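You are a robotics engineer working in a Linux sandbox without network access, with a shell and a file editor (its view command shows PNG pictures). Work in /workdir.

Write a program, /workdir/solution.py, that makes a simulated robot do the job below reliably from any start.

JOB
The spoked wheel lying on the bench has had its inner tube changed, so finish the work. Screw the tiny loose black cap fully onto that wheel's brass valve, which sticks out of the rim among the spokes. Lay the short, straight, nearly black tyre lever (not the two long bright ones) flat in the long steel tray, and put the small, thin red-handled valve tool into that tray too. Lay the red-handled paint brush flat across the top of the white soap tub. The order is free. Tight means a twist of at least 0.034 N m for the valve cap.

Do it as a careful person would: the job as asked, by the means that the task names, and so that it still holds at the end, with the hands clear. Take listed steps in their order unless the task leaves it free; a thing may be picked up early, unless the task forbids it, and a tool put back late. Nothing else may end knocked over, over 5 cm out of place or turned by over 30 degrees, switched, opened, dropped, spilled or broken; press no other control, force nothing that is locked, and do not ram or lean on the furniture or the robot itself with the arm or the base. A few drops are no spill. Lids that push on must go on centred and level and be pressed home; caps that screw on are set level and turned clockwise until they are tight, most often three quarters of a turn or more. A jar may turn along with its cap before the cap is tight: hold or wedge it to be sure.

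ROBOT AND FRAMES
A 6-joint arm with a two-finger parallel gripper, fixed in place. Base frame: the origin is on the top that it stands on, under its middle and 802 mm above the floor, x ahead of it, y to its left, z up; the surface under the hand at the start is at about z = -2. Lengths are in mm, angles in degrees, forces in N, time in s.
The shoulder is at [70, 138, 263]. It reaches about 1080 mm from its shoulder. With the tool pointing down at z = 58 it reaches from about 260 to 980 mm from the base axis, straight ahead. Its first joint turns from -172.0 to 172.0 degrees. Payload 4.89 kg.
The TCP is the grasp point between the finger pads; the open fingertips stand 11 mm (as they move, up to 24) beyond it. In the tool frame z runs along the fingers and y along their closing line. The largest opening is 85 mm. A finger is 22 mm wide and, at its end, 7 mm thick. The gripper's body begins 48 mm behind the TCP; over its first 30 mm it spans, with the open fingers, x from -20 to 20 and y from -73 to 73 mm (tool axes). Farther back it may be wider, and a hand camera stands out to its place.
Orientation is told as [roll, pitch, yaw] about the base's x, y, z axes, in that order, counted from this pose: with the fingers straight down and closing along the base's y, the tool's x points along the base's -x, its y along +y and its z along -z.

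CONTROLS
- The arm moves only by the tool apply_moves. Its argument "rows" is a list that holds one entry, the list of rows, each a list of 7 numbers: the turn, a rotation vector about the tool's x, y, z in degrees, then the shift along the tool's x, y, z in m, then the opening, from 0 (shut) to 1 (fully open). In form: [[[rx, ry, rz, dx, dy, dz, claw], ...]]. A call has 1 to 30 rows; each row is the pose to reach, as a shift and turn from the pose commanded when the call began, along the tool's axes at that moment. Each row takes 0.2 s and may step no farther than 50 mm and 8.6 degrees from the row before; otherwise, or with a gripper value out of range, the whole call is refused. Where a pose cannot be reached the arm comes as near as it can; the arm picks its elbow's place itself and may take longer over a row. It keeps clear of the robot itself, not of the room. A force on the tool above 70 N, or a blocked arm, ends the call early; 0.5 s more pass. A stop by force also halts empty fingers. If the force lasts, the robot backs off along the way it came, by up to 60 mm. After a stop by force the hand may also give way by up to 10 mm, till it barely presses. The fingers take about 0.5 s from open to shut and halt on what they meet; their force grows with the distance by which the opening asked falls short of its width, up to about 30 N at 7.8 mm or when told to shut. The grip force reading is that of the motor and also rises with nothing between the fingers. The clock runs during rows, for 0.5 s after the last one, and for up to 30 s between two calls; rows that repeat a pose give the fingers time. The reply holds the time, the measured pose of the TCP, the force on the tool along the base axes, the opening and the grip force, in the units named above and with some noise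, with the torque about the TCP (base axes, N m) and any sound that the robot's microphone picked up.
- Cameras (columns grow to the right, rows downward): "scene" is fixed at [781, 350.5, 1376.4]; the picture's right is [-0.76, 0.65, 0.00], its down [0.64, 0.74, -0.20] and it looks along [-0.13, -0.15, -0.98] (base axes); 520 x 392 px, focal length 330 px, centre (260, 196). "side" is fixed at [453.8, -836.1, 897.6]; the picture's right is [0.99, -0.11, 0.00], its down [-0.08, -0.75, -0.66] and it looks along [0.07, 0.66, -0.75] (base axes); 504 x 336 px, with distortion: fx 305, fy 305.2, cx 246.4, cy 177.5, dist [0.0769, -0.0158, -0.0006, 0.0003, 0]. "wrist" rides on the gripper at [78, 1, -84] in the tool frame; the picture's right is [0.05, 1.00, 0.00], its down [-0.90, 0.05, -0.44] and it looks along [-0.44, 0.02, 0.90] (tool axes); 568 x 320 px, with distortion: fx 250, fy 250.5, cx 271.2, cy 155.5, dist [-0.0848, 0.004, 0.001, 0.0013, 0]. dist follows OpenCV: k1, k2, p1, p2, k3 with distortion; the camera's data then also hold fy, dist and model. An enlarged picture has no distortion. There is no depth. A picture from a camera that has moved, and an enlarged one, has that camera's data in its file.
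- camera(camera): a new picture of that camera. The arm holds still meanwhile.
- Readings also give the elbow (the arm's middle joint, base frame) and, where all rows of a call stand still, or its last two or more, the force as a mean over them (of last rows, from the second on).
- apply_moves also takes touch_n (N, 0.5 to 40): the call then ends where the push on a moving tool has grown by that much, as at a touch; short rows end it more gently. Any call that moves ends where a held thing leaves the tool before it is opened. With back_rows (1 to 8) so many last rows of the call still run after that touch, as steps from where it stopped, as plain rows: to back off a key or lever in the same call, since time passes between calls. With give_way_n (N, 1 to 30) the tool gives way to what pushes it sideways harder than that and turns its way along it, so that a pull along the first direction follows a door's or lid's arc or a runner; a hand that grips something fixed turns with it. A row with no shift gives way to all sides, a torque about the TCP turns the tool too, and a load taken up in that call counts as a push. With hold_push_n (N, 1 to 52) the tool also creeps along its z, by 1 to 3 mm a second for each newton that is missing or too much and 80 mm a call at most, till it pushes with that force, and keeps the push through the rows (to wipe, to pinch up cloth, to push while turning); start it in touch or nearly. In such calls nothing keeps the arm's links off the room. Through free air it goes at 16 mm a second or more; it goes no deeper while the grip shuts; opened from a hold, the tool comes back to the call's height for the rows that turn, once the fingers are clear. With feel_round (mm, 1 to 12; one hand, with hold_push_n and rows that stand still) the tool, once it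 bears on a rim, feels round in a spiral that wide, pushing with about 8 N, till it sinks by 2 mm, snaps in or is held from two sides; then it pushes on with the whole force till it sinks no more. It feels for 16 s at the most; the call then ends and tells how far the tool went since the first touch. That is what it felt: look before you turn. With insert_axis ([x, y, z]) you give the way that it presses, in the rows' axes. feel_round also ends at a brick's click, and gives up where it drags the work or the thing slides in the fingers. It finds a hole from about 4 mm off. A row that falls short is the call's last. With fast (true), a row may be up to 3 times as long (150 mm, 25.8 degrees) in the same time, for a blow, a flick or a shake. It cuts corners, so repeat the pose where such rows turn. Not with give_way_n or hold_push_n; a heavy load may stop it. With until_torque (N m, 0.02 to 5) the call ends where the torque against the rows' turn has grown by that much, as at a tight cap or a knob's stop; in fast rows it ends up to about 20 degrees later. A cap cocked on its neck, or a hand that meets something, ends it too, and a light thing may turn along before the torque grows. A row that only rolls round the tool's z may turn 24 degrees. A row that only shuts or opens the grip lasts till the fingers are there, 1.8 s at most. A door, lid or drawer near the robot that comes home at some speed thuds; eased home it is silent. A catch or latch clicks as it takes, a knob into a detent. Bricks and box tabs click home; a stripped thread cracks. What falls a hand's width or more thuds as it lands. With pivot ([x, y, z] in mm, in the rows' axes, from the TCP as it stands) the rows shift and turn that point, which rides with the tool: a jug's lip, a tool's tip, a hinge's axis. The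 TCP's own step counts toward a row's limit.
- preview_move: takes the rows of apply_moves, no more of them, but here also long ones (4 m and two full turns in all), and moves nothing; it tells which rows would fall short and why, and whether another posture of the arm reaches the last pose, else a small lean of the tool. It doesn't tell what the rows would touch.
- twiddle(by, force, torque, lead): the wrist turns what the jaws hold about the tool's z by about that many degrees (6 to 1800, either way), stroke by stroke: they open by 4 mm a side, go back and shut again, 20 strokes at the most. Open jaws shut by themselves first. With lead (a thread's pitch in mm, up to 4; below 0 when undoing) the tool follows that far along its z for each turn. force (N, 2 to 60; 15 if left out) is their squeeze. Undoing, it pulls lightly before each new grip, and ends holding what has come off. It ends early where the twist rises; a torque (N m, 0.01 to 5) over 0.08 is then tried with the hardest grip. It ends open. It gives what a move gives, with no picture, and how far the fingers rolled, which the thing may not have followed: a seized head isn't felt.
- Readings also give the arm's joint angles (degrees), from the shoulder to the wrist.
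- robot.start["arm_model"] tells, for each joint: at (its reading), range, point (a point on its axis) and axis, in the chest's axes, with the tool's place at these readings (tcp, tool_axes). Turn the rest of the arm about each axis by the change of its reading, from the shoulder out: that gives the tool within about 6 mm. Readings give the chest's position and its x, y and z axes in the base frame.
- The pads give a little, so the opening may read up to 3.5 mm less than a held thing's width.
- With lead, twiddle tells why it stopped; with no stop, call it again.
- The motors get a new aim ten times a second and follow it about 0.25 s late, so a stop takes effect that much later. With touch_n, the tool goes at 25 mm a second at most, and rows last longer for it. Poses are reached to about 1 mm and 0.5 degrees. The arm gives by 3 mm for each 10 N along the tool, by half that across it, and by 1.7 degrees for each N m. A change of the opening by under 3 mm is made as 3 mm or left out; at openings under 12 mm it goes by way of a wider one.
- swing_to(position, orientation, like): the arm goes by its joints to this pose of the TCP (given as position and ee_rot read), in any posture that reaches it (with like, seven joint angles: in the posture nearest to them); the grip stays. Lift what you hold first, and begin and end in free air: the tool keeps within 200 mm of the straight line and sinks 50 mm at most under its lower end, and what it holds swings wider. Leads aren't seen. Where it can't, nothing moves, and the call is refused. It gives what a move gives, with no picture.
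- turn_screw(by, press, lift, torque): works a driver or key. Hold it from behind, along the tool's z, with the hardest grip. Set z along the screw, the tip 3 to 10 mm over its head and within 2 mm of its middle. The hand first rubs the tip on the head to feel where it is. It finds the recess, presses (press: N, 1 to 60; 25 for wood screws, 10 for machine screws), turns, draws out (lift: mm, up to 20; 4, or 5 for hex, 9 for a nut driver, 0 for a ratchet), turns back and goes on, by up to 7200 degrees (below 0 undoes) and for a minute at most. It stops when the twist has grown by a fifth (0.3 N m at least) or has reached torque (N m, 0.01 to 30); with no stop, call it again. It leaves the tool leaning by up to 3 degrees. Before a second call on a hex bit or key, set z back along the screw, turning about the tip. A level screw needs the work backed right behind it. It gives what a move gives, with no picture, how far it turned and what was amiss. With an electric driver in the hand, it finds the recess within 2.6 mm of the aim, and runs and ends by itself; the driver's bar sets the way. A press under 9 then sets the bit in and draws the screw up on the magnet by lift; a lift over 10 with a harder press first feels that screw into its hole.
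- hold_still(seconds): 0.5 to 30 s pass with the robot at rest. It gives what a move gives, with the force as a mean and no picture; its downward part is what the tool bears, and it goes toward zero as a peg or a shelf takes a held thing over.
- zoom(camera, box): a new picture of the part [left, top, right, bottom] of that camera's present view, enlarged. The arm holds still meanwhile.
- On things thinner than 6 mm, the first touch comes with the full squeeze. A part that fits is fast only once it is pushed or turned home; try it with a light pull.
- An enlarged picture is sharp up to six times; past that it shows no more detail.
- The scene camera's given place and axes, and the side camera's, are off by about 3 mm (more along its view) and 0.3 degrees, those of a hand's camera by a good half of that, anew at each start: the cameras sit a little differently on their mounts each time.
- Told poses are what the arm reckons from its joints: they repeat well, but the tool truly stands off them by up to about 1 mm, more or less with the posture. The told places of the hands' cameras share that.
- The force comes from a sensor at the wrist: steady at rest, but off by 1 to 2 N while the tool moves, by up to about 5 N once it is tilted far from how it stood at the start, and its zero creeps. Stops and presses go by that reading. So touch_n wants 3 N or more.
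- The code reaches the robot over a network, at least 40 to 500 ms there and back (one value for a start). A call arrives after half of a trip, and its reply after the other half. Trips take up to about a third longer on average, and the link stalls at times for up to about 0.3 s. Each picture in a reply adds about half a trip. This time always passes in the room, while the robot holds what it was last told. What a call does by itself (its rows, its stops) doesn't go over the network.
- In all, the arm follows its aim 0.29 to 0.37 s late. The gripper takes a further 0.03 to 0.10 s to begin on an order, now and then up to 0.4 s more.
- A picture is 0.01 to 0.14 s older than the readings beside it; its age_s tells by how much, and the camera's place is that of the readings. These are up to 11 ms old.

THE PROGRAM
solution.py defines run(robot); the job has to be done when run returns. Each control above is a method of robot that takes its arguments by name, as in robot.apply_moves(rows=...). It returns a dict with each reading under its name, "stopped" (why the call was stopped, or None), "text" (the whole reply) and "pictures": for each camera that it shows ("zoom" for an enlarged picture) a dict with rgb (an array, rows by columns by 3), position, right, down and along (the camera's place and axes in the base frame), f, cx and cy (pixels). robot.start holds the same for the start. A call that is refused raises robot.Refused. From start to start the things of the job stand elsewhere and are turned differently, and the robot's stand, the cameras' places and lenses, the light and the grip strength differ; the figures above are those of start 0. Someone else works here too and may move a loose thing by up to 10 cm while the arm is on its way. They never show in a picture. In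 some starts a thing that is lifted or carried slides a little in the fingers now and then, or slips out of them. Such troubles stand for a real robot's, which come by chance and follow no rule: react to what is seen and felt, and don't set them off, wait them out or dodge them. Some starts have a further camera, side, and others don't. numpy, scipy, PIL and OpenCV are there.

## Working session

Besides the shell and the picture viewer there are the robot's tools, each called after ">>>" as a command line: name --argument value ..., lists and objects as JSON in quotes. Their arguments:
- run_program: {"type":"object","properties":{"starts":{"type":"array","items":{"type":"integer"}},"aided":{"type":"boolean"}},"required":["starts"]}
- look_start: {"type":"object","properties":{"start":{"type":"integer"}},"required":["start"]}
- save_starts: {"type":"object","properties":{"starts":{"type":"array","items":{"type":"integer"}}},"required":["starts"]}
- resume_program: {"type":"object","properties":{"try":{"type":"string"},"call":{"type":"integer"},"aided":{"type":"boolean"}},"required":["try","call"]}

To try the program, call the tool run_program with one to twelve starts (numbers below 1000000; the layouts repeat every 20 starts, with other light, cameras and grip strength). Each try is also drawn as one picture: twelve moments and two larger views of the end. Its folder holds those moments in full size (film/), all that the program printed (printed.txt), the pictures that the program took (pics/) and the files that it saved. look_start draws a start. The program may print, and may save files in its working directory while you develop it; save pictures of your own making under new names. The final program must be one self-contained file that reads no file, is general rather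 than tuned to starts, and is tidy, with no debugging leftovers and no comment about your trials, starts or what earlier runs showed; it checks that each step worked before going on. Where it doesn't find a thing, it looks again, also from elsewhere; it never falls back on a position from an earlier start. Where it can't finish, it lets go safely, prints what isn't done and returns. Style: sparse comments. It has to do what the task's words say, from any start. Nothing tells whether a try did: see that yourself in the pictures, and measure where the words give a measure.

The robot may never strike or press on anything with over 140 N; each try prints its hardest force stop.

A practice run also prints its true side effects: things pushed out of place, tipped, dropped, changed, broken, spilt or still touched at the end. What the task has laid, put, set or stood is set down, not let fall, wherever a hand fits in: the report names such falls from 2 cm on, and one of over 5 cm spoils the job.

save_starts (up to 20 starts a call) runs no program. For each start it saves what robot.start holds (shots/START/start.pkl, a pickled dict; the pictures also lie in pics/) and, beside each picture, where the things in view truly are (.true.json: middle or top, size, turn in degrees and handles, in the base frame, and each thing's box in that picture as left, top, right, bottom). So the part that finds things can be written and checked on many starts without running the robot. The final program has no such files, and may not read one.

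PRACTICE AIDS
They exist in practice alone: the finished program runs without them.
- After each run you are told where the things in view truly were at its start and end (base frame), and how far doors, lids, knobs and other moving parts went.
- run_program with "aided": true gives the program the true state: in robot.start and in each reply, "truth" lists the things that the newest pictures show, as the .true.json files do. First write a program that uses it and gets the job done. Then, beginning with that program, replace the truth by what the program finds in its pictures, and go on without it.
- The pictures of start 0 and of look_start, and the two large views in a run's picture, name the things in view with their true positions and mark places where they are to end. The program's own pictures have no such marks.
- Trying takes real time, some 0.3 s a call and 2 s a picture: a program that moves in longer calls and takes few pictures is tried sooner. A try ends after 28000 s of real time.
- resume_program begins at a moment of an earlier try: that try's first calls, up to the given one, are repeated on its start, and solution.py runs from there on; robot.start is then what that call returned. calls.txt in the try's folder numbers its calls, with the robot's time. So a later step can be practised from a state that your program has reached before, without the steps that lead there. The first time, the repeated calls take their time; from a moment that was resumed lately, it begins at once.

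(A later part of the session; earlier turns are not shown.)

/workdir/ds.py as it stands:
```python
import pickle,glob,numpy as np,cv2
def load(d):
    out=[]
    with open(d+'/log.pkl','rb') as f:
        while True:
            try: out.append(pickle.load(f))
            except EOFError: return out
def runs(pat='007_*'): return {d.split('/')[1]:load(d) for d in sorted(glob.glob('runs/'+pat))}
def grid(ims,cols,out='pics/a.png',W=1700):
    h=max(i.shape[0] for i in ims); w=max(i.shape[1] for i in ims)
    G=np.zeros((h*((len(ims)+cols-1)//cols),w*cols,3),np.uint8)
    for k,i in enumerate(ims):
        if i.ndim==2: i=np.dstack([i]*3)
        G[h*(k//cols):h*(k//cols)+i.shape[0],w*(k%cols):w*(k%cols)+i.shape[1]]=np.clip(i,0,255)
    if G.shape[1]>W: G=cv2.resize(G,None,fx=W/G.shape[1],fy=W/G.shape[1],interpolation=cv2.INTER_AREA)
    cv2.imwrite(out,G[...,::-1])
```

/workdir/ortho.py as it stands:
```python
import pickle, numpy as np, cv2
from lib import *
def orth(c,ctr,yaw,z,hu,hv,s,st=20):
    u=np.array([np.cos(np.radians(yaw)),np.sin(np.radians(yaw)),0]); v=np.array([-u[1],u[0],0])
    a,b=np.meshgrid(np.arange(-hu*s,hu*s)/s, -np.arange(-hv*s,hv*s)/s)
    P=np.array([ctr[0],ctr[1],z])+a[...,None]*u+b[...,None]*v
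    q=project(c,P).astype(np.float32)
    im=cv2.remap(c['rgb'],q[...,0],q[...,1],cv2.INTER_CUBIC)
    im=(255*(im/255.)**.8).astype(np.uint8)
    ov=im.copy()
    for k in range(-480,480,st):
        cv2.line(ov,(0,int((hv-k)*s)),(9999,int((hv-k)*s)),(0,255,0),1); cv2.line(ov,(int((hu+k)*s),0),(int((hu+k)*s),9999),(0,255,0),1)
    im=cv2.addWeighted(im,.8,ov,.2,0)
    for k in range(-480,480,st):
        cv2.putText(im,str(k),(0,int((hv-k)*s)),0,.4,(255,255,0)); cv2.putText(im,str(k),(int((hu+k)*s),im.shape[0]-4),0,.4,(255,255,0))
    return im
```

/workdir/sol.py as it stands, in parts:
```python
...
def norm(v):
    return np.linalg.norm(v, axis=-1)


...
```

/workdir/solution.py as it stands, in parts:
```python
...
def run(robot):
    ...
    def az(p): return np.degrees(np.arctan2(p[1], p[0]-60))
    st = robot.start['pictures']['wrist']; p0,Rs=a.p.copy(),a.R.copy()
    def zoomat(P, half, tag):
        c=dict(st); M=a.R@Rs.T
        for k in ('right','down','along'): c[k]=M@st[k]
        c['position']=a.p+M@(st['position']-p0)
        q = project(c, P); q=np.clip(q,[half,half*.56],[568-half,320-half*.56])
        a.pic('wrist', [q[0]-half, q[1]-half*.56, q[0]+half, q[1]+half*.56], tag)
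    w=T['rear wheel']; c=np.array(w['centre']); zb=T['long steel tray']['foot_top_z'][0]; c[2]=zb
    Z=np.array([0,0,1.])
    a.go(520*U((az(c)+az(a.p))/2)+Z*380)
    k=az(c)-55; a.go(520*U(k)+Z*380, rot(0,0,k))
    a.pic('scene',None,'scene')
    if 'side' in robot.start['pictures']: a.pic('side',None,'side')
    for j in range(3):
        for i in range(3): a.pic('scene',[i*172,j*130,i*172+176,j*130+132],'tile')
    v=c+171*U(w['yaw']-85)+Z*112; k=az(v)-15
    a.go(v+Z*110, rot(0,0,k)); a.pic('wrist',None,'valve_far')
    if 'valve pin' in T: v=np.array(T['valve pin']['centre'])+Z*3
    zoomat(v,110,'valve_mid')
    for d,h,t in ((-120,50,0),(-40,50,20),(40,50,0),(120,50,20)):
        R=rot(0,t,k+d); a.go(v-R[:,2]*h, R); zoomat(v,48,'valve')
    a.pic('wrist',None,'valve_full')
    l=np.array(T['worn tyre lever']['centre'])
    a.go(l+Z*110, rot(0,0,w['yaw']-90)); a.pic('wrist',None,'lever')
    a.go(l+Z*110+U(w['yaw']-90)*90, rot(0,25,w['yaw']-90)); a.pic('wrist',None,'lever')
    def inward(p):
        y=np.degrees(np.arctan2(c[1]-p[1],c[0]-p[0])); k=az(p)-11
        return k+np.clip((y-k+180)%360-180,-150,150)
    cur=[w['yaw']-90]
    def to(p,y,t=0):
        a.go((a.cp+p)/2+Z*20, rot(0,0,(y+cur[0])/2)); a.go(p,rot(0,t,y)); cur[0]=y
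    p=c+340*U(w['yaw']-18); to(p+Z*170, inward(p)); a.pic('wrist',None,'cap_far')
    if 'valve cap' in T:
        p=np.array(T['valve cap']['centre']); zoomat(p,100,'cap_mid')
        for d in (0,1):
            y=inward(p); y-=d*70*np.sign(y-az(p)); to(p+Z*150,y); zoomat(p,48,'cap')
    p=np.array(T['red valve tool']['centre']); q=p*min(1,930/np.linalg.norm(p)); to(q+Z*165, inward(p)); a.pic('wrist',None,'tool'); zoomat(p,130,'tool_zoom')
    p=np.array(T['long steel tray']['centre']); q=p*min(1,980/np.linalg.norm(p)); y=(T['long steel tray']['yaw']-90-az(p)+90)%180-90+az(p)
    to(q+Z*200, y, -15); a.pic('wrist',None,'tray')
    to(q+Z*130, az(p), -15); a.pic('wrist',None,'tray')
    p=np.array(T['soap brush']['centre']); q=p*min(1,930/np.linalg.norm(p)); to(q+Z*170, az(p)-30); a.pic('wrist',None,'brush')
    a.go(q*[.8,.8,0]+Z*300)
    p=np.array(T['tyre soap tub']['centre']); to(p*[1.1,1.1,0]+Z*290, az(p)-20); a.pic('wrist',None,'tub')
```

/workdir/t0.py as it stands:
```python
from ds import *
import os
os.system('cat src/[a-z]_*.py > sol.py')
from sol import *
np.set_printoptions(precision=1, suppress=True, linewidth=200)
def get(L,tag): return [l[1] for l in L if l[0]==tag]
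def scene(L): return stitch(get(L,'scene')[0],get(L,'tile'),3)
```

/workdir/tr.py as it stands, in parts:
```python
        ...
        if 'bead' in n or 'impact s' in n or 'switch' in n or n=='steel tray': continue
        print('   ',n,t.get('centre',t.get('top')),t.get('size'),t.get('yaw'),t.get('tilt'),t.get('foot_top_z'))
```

View /workdir/pics/a.png

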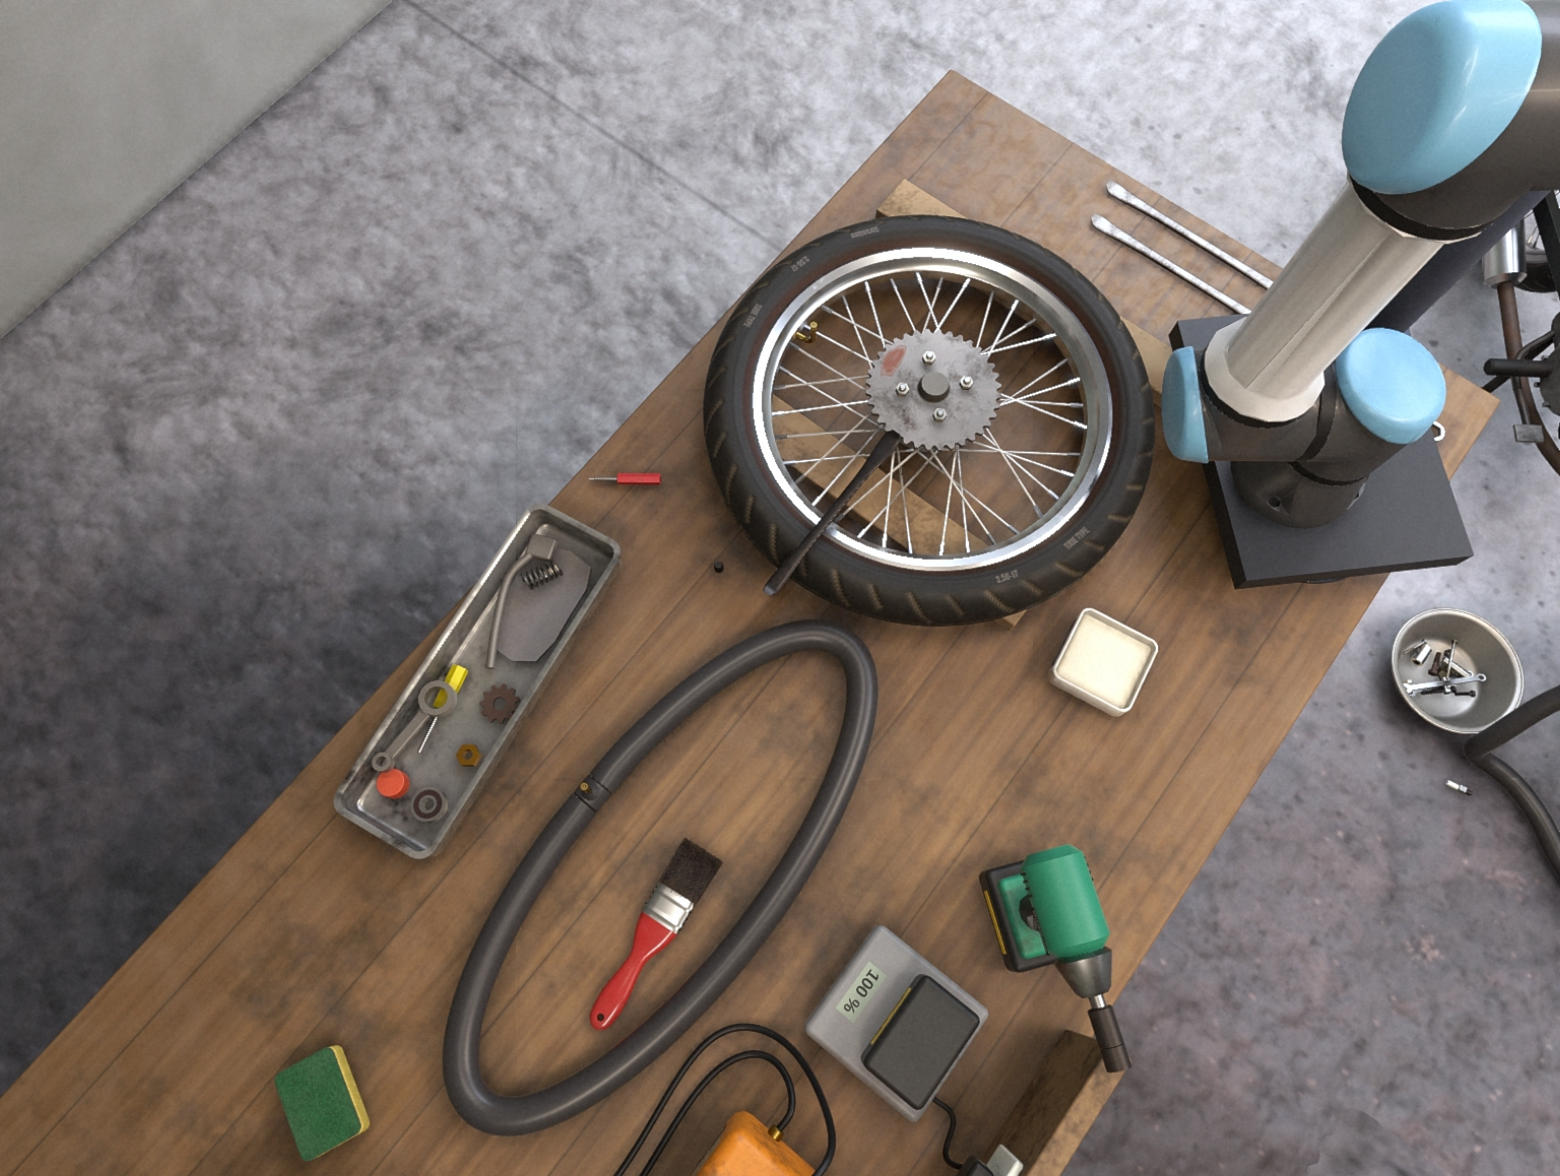

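View /workdir/start0/pics/000_scene.png

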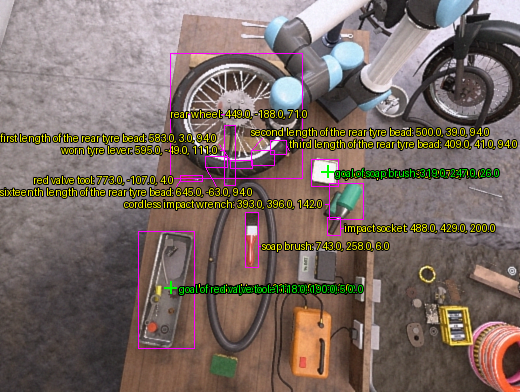

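```bash
cd /workdir && cat > v2.py <<'E'
from t0 import *
R=runs()
ims=[]
for k in ['007_start22','007_start35']:
  L=R[k]
  for tag in ['valve_far','valve','lever','cap_far','cap','tool','tray','brush','tub']:
    ims.append(get(L,tag)[0]['rgb'])
grid(ims,3)
print([i.shape for i in ims])
E
python v2.py
```

```text
[(320, 568, 3), (319, 568, 3), (320, 568, 3), (320, 568, 3), (319, 568, 3), (320, 568, 3), (320, 568, 3), (320, 568, 3), (320, 568, 3), (320, 568, 3), (319, 568, 3), (320, 568, 3), (320, 568, 3), (319, 568, 3), (320, 568, 3), (320, 568, 3), (320, 568, 3), (320, 568, 3)]
```

View /workdir/pics/a.png

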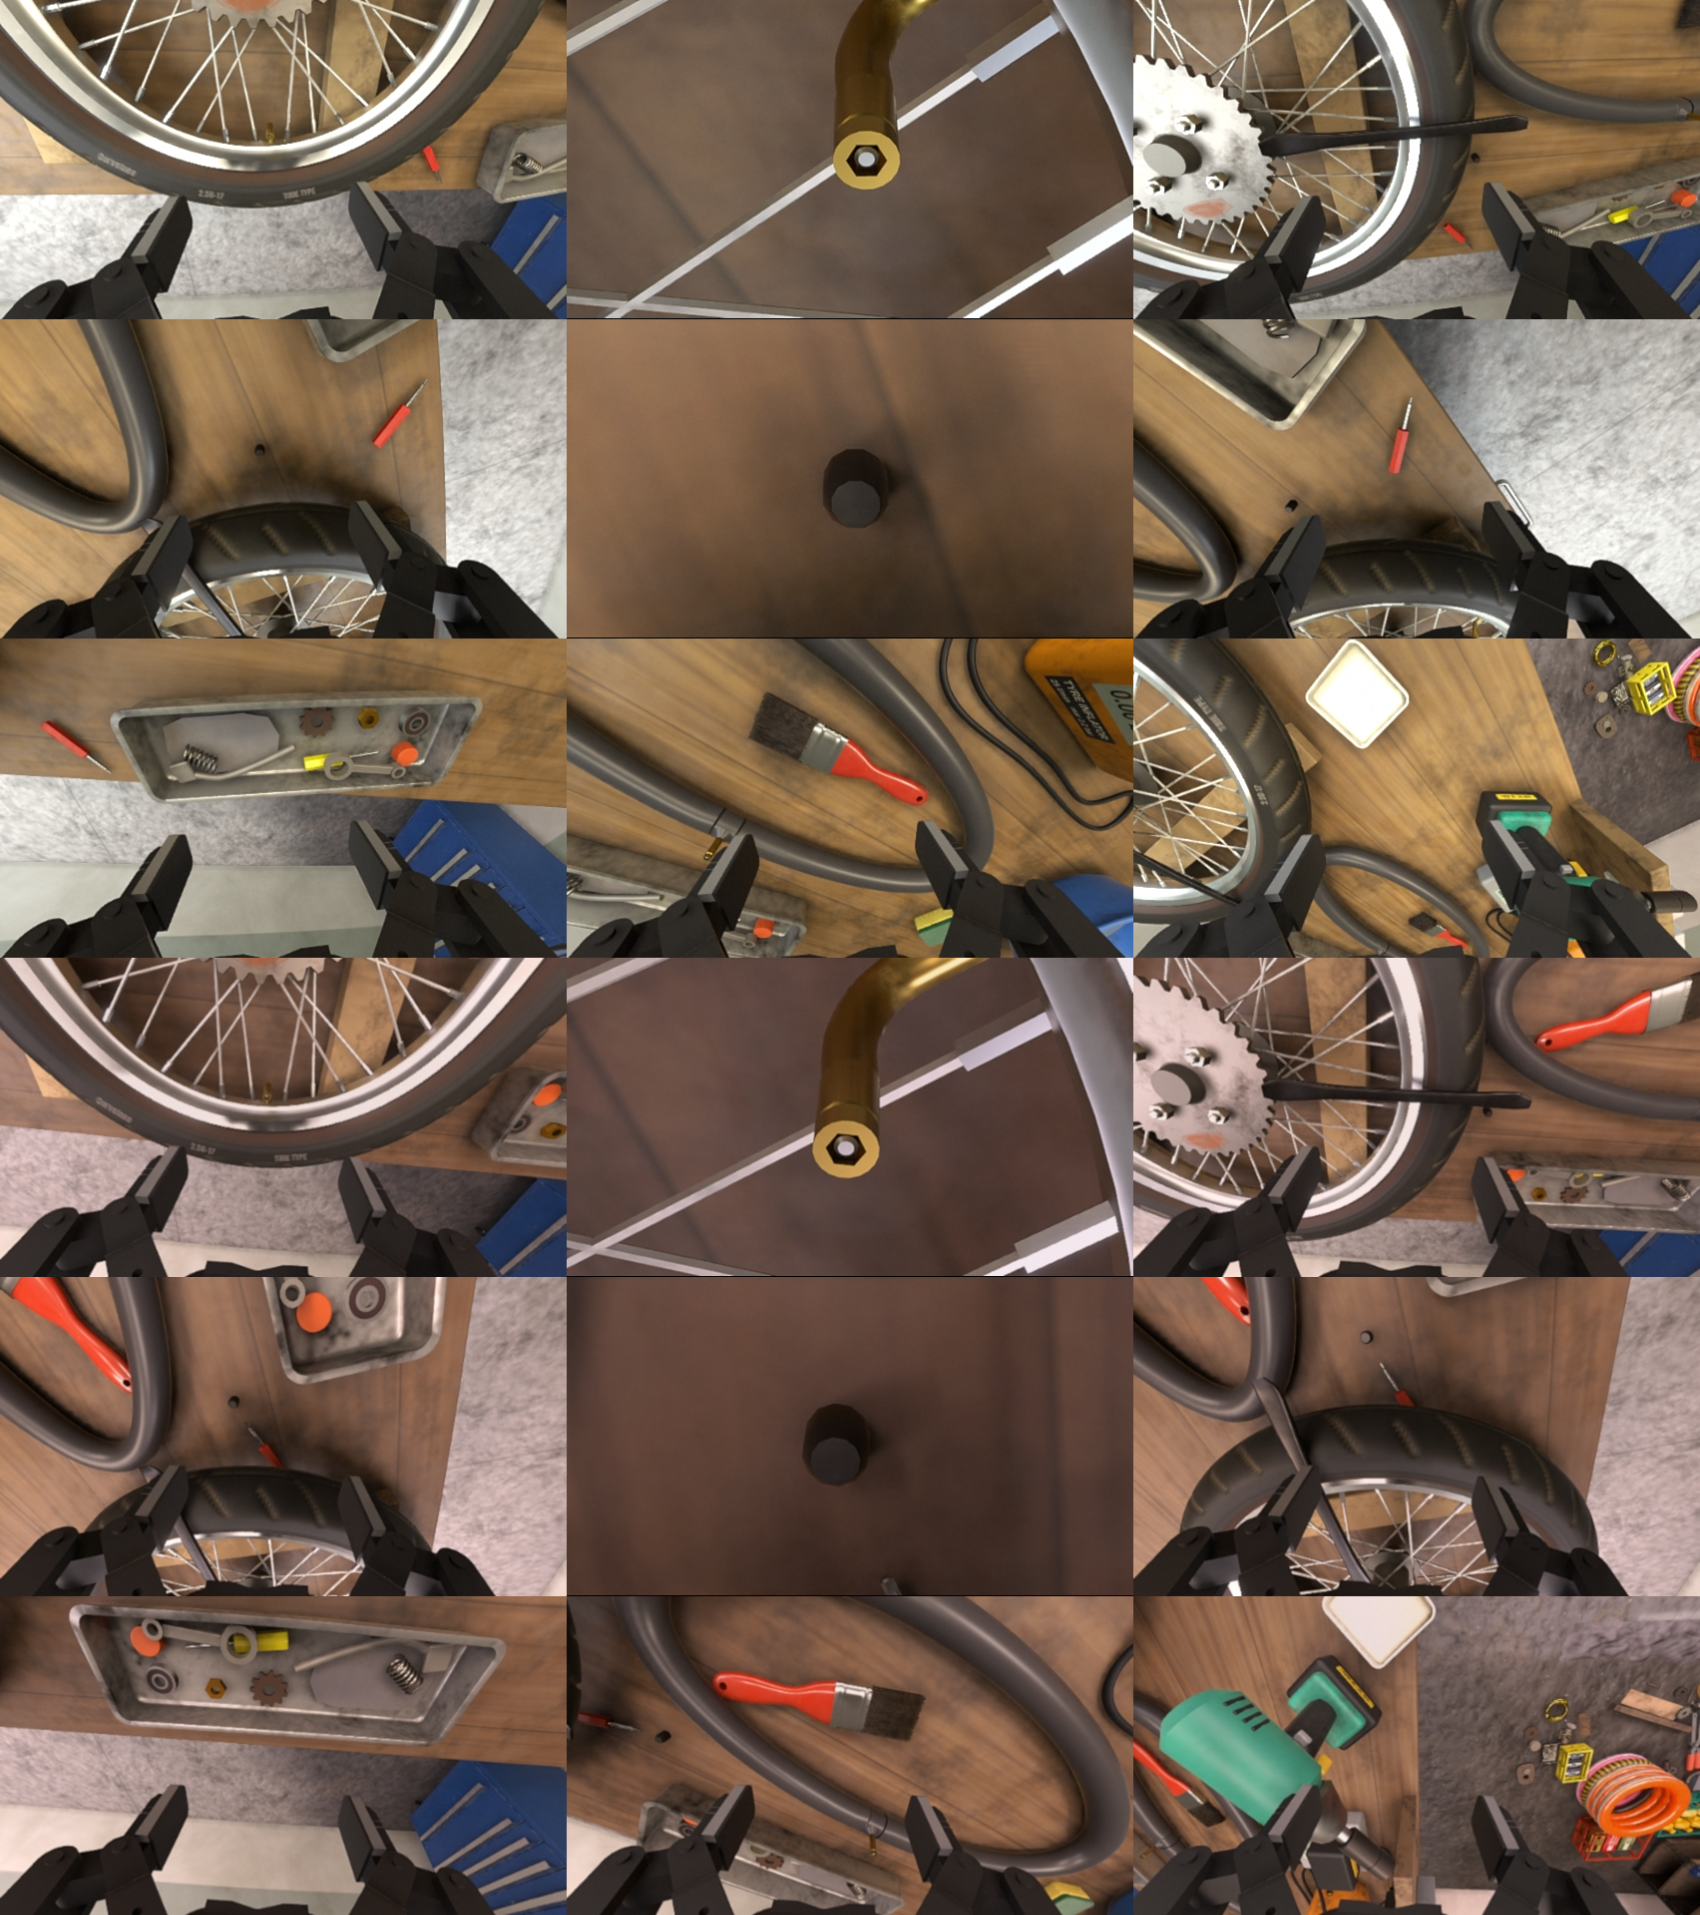

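```bash
cd /workdir && cat > v3.py <<'E'
from t0 import *
from ortho import orth
import json
R=runs()
L=R['007_start22']; T=L[-1][2]; zb=T['long steel tray']['foot_top_z'][0]
s=scene(L); sc=dict(rgb=s.rgb.astype(np.uint8),position=s.eye,right=s.axes[0],down=s.axes[1],along=s.axes[2],f=s.focal[0],cx=s.centre[0],cy=s.centre[1])
t=T['worn tyre lever']; a=orth(get(L,'lever')[1],t['centre'],t['yaw'],t['centre'][2],140,25,6)
t=T['soap brush']; b=orth(get(L,'brush')[0],t['centre'],t['yaw'],t['centre'][2]+2,140,40,6)
t=T['long steel tray']; c=orth(get(L,'tray')[0],t['centre'],t['yaw'],zb+15,240,90,3.5)
t=T['cordless impact wrench']; d=orth(sc,t['centre'],t['yaw'],zb+205,160,80,2.5)
t=T['tyre soap tub']; e=orth(sc,t['centre'],t['yaw'],zb+35,80,80,2.5)
t=T['red valve tool']; f=orth(get(L,'tool_zoom')[0],t['centre'],t['yaw'],zb+6,60,50,4)
im=np.vstack([a,b,c,np.hstack([d,e,f])]); cv2.imwrite('pics/a.png',im[...,::-1])
S={}
for k in range(20):
    th={}
    for f in glob.glob(f'shots/{k}/pics/*.true.json'):
        for t in json.load(open(f))['things']: th[t['name']]=t
    for n,t in th.items():
        if 'size' in t: S.setdefault(n,set()).add(tuple(t['size']))
for k,L in R.items():
    T=L[-1][2]
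    for n,t in T.items():
        if 'size' in t: S.setdefault(n,set()).add(tuple(t['size']))
    if 'tyre inflator' in T: print(k, norm(np.subtract(T['tyre inflator']['centre'],T['soap brush']['centre'])[:2]).round(), T['tyre inflator']['centre'])
for n in ['worn tyre lever','soap brush','long steel tray','tyre soap tub','red valve tool','valve cap','rear wheel']: print(n,S[n])
print(S.keys())
E
python v3.py
```

```text
007_start21 363.0 [120.0, 1005.0, 80.0]
007_start22 308.0 [818.0, 741.0, 83.0]
007_start23 272.0 [796.0, 735.0, 79.0]
007_start24 319.0 [787.0, 783.0, 80.0]
worn tyre lever {(250.0, 18.0, 10.0)}
soap brush {(220.0, 51.0, 17.0)}
long steel tray {(420.0, 125.0, 50.0)}
tyre soap tub {(100.0, 100.0, 35.0)}
red valve tool {(92.0, 14.0, 12.0)}
valve cap {(13.0, 12.0, 15.0)}
rear wheel {(566.0, 566.0, 123.0)}
dict_keys(['worn tyre lever', 'steel tray', 'rear wheel', 'red valve tool', 'long steel tray', 'soap brush', 'tyre soap tub', 'sprocket nut', 'cordless impact wrench', 'valve cap', 'rear sprocket', 'battery pack', 'air chuck', 'battery charger', 'battery charger plug', 'wooden bearer', 'long tyre lever', 'valve spring', 'new inner tube valve', 'grey cover plate', 'bent brake lever', 'old sprocket', 'small yellow screwdriver', 'brass nut', 'connecting rod', 'wheel bearing', 'tyre inflator', 'old bottle cap', 'seventeen millimetre spanner', 'fourteen millimetre spanner'])
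```

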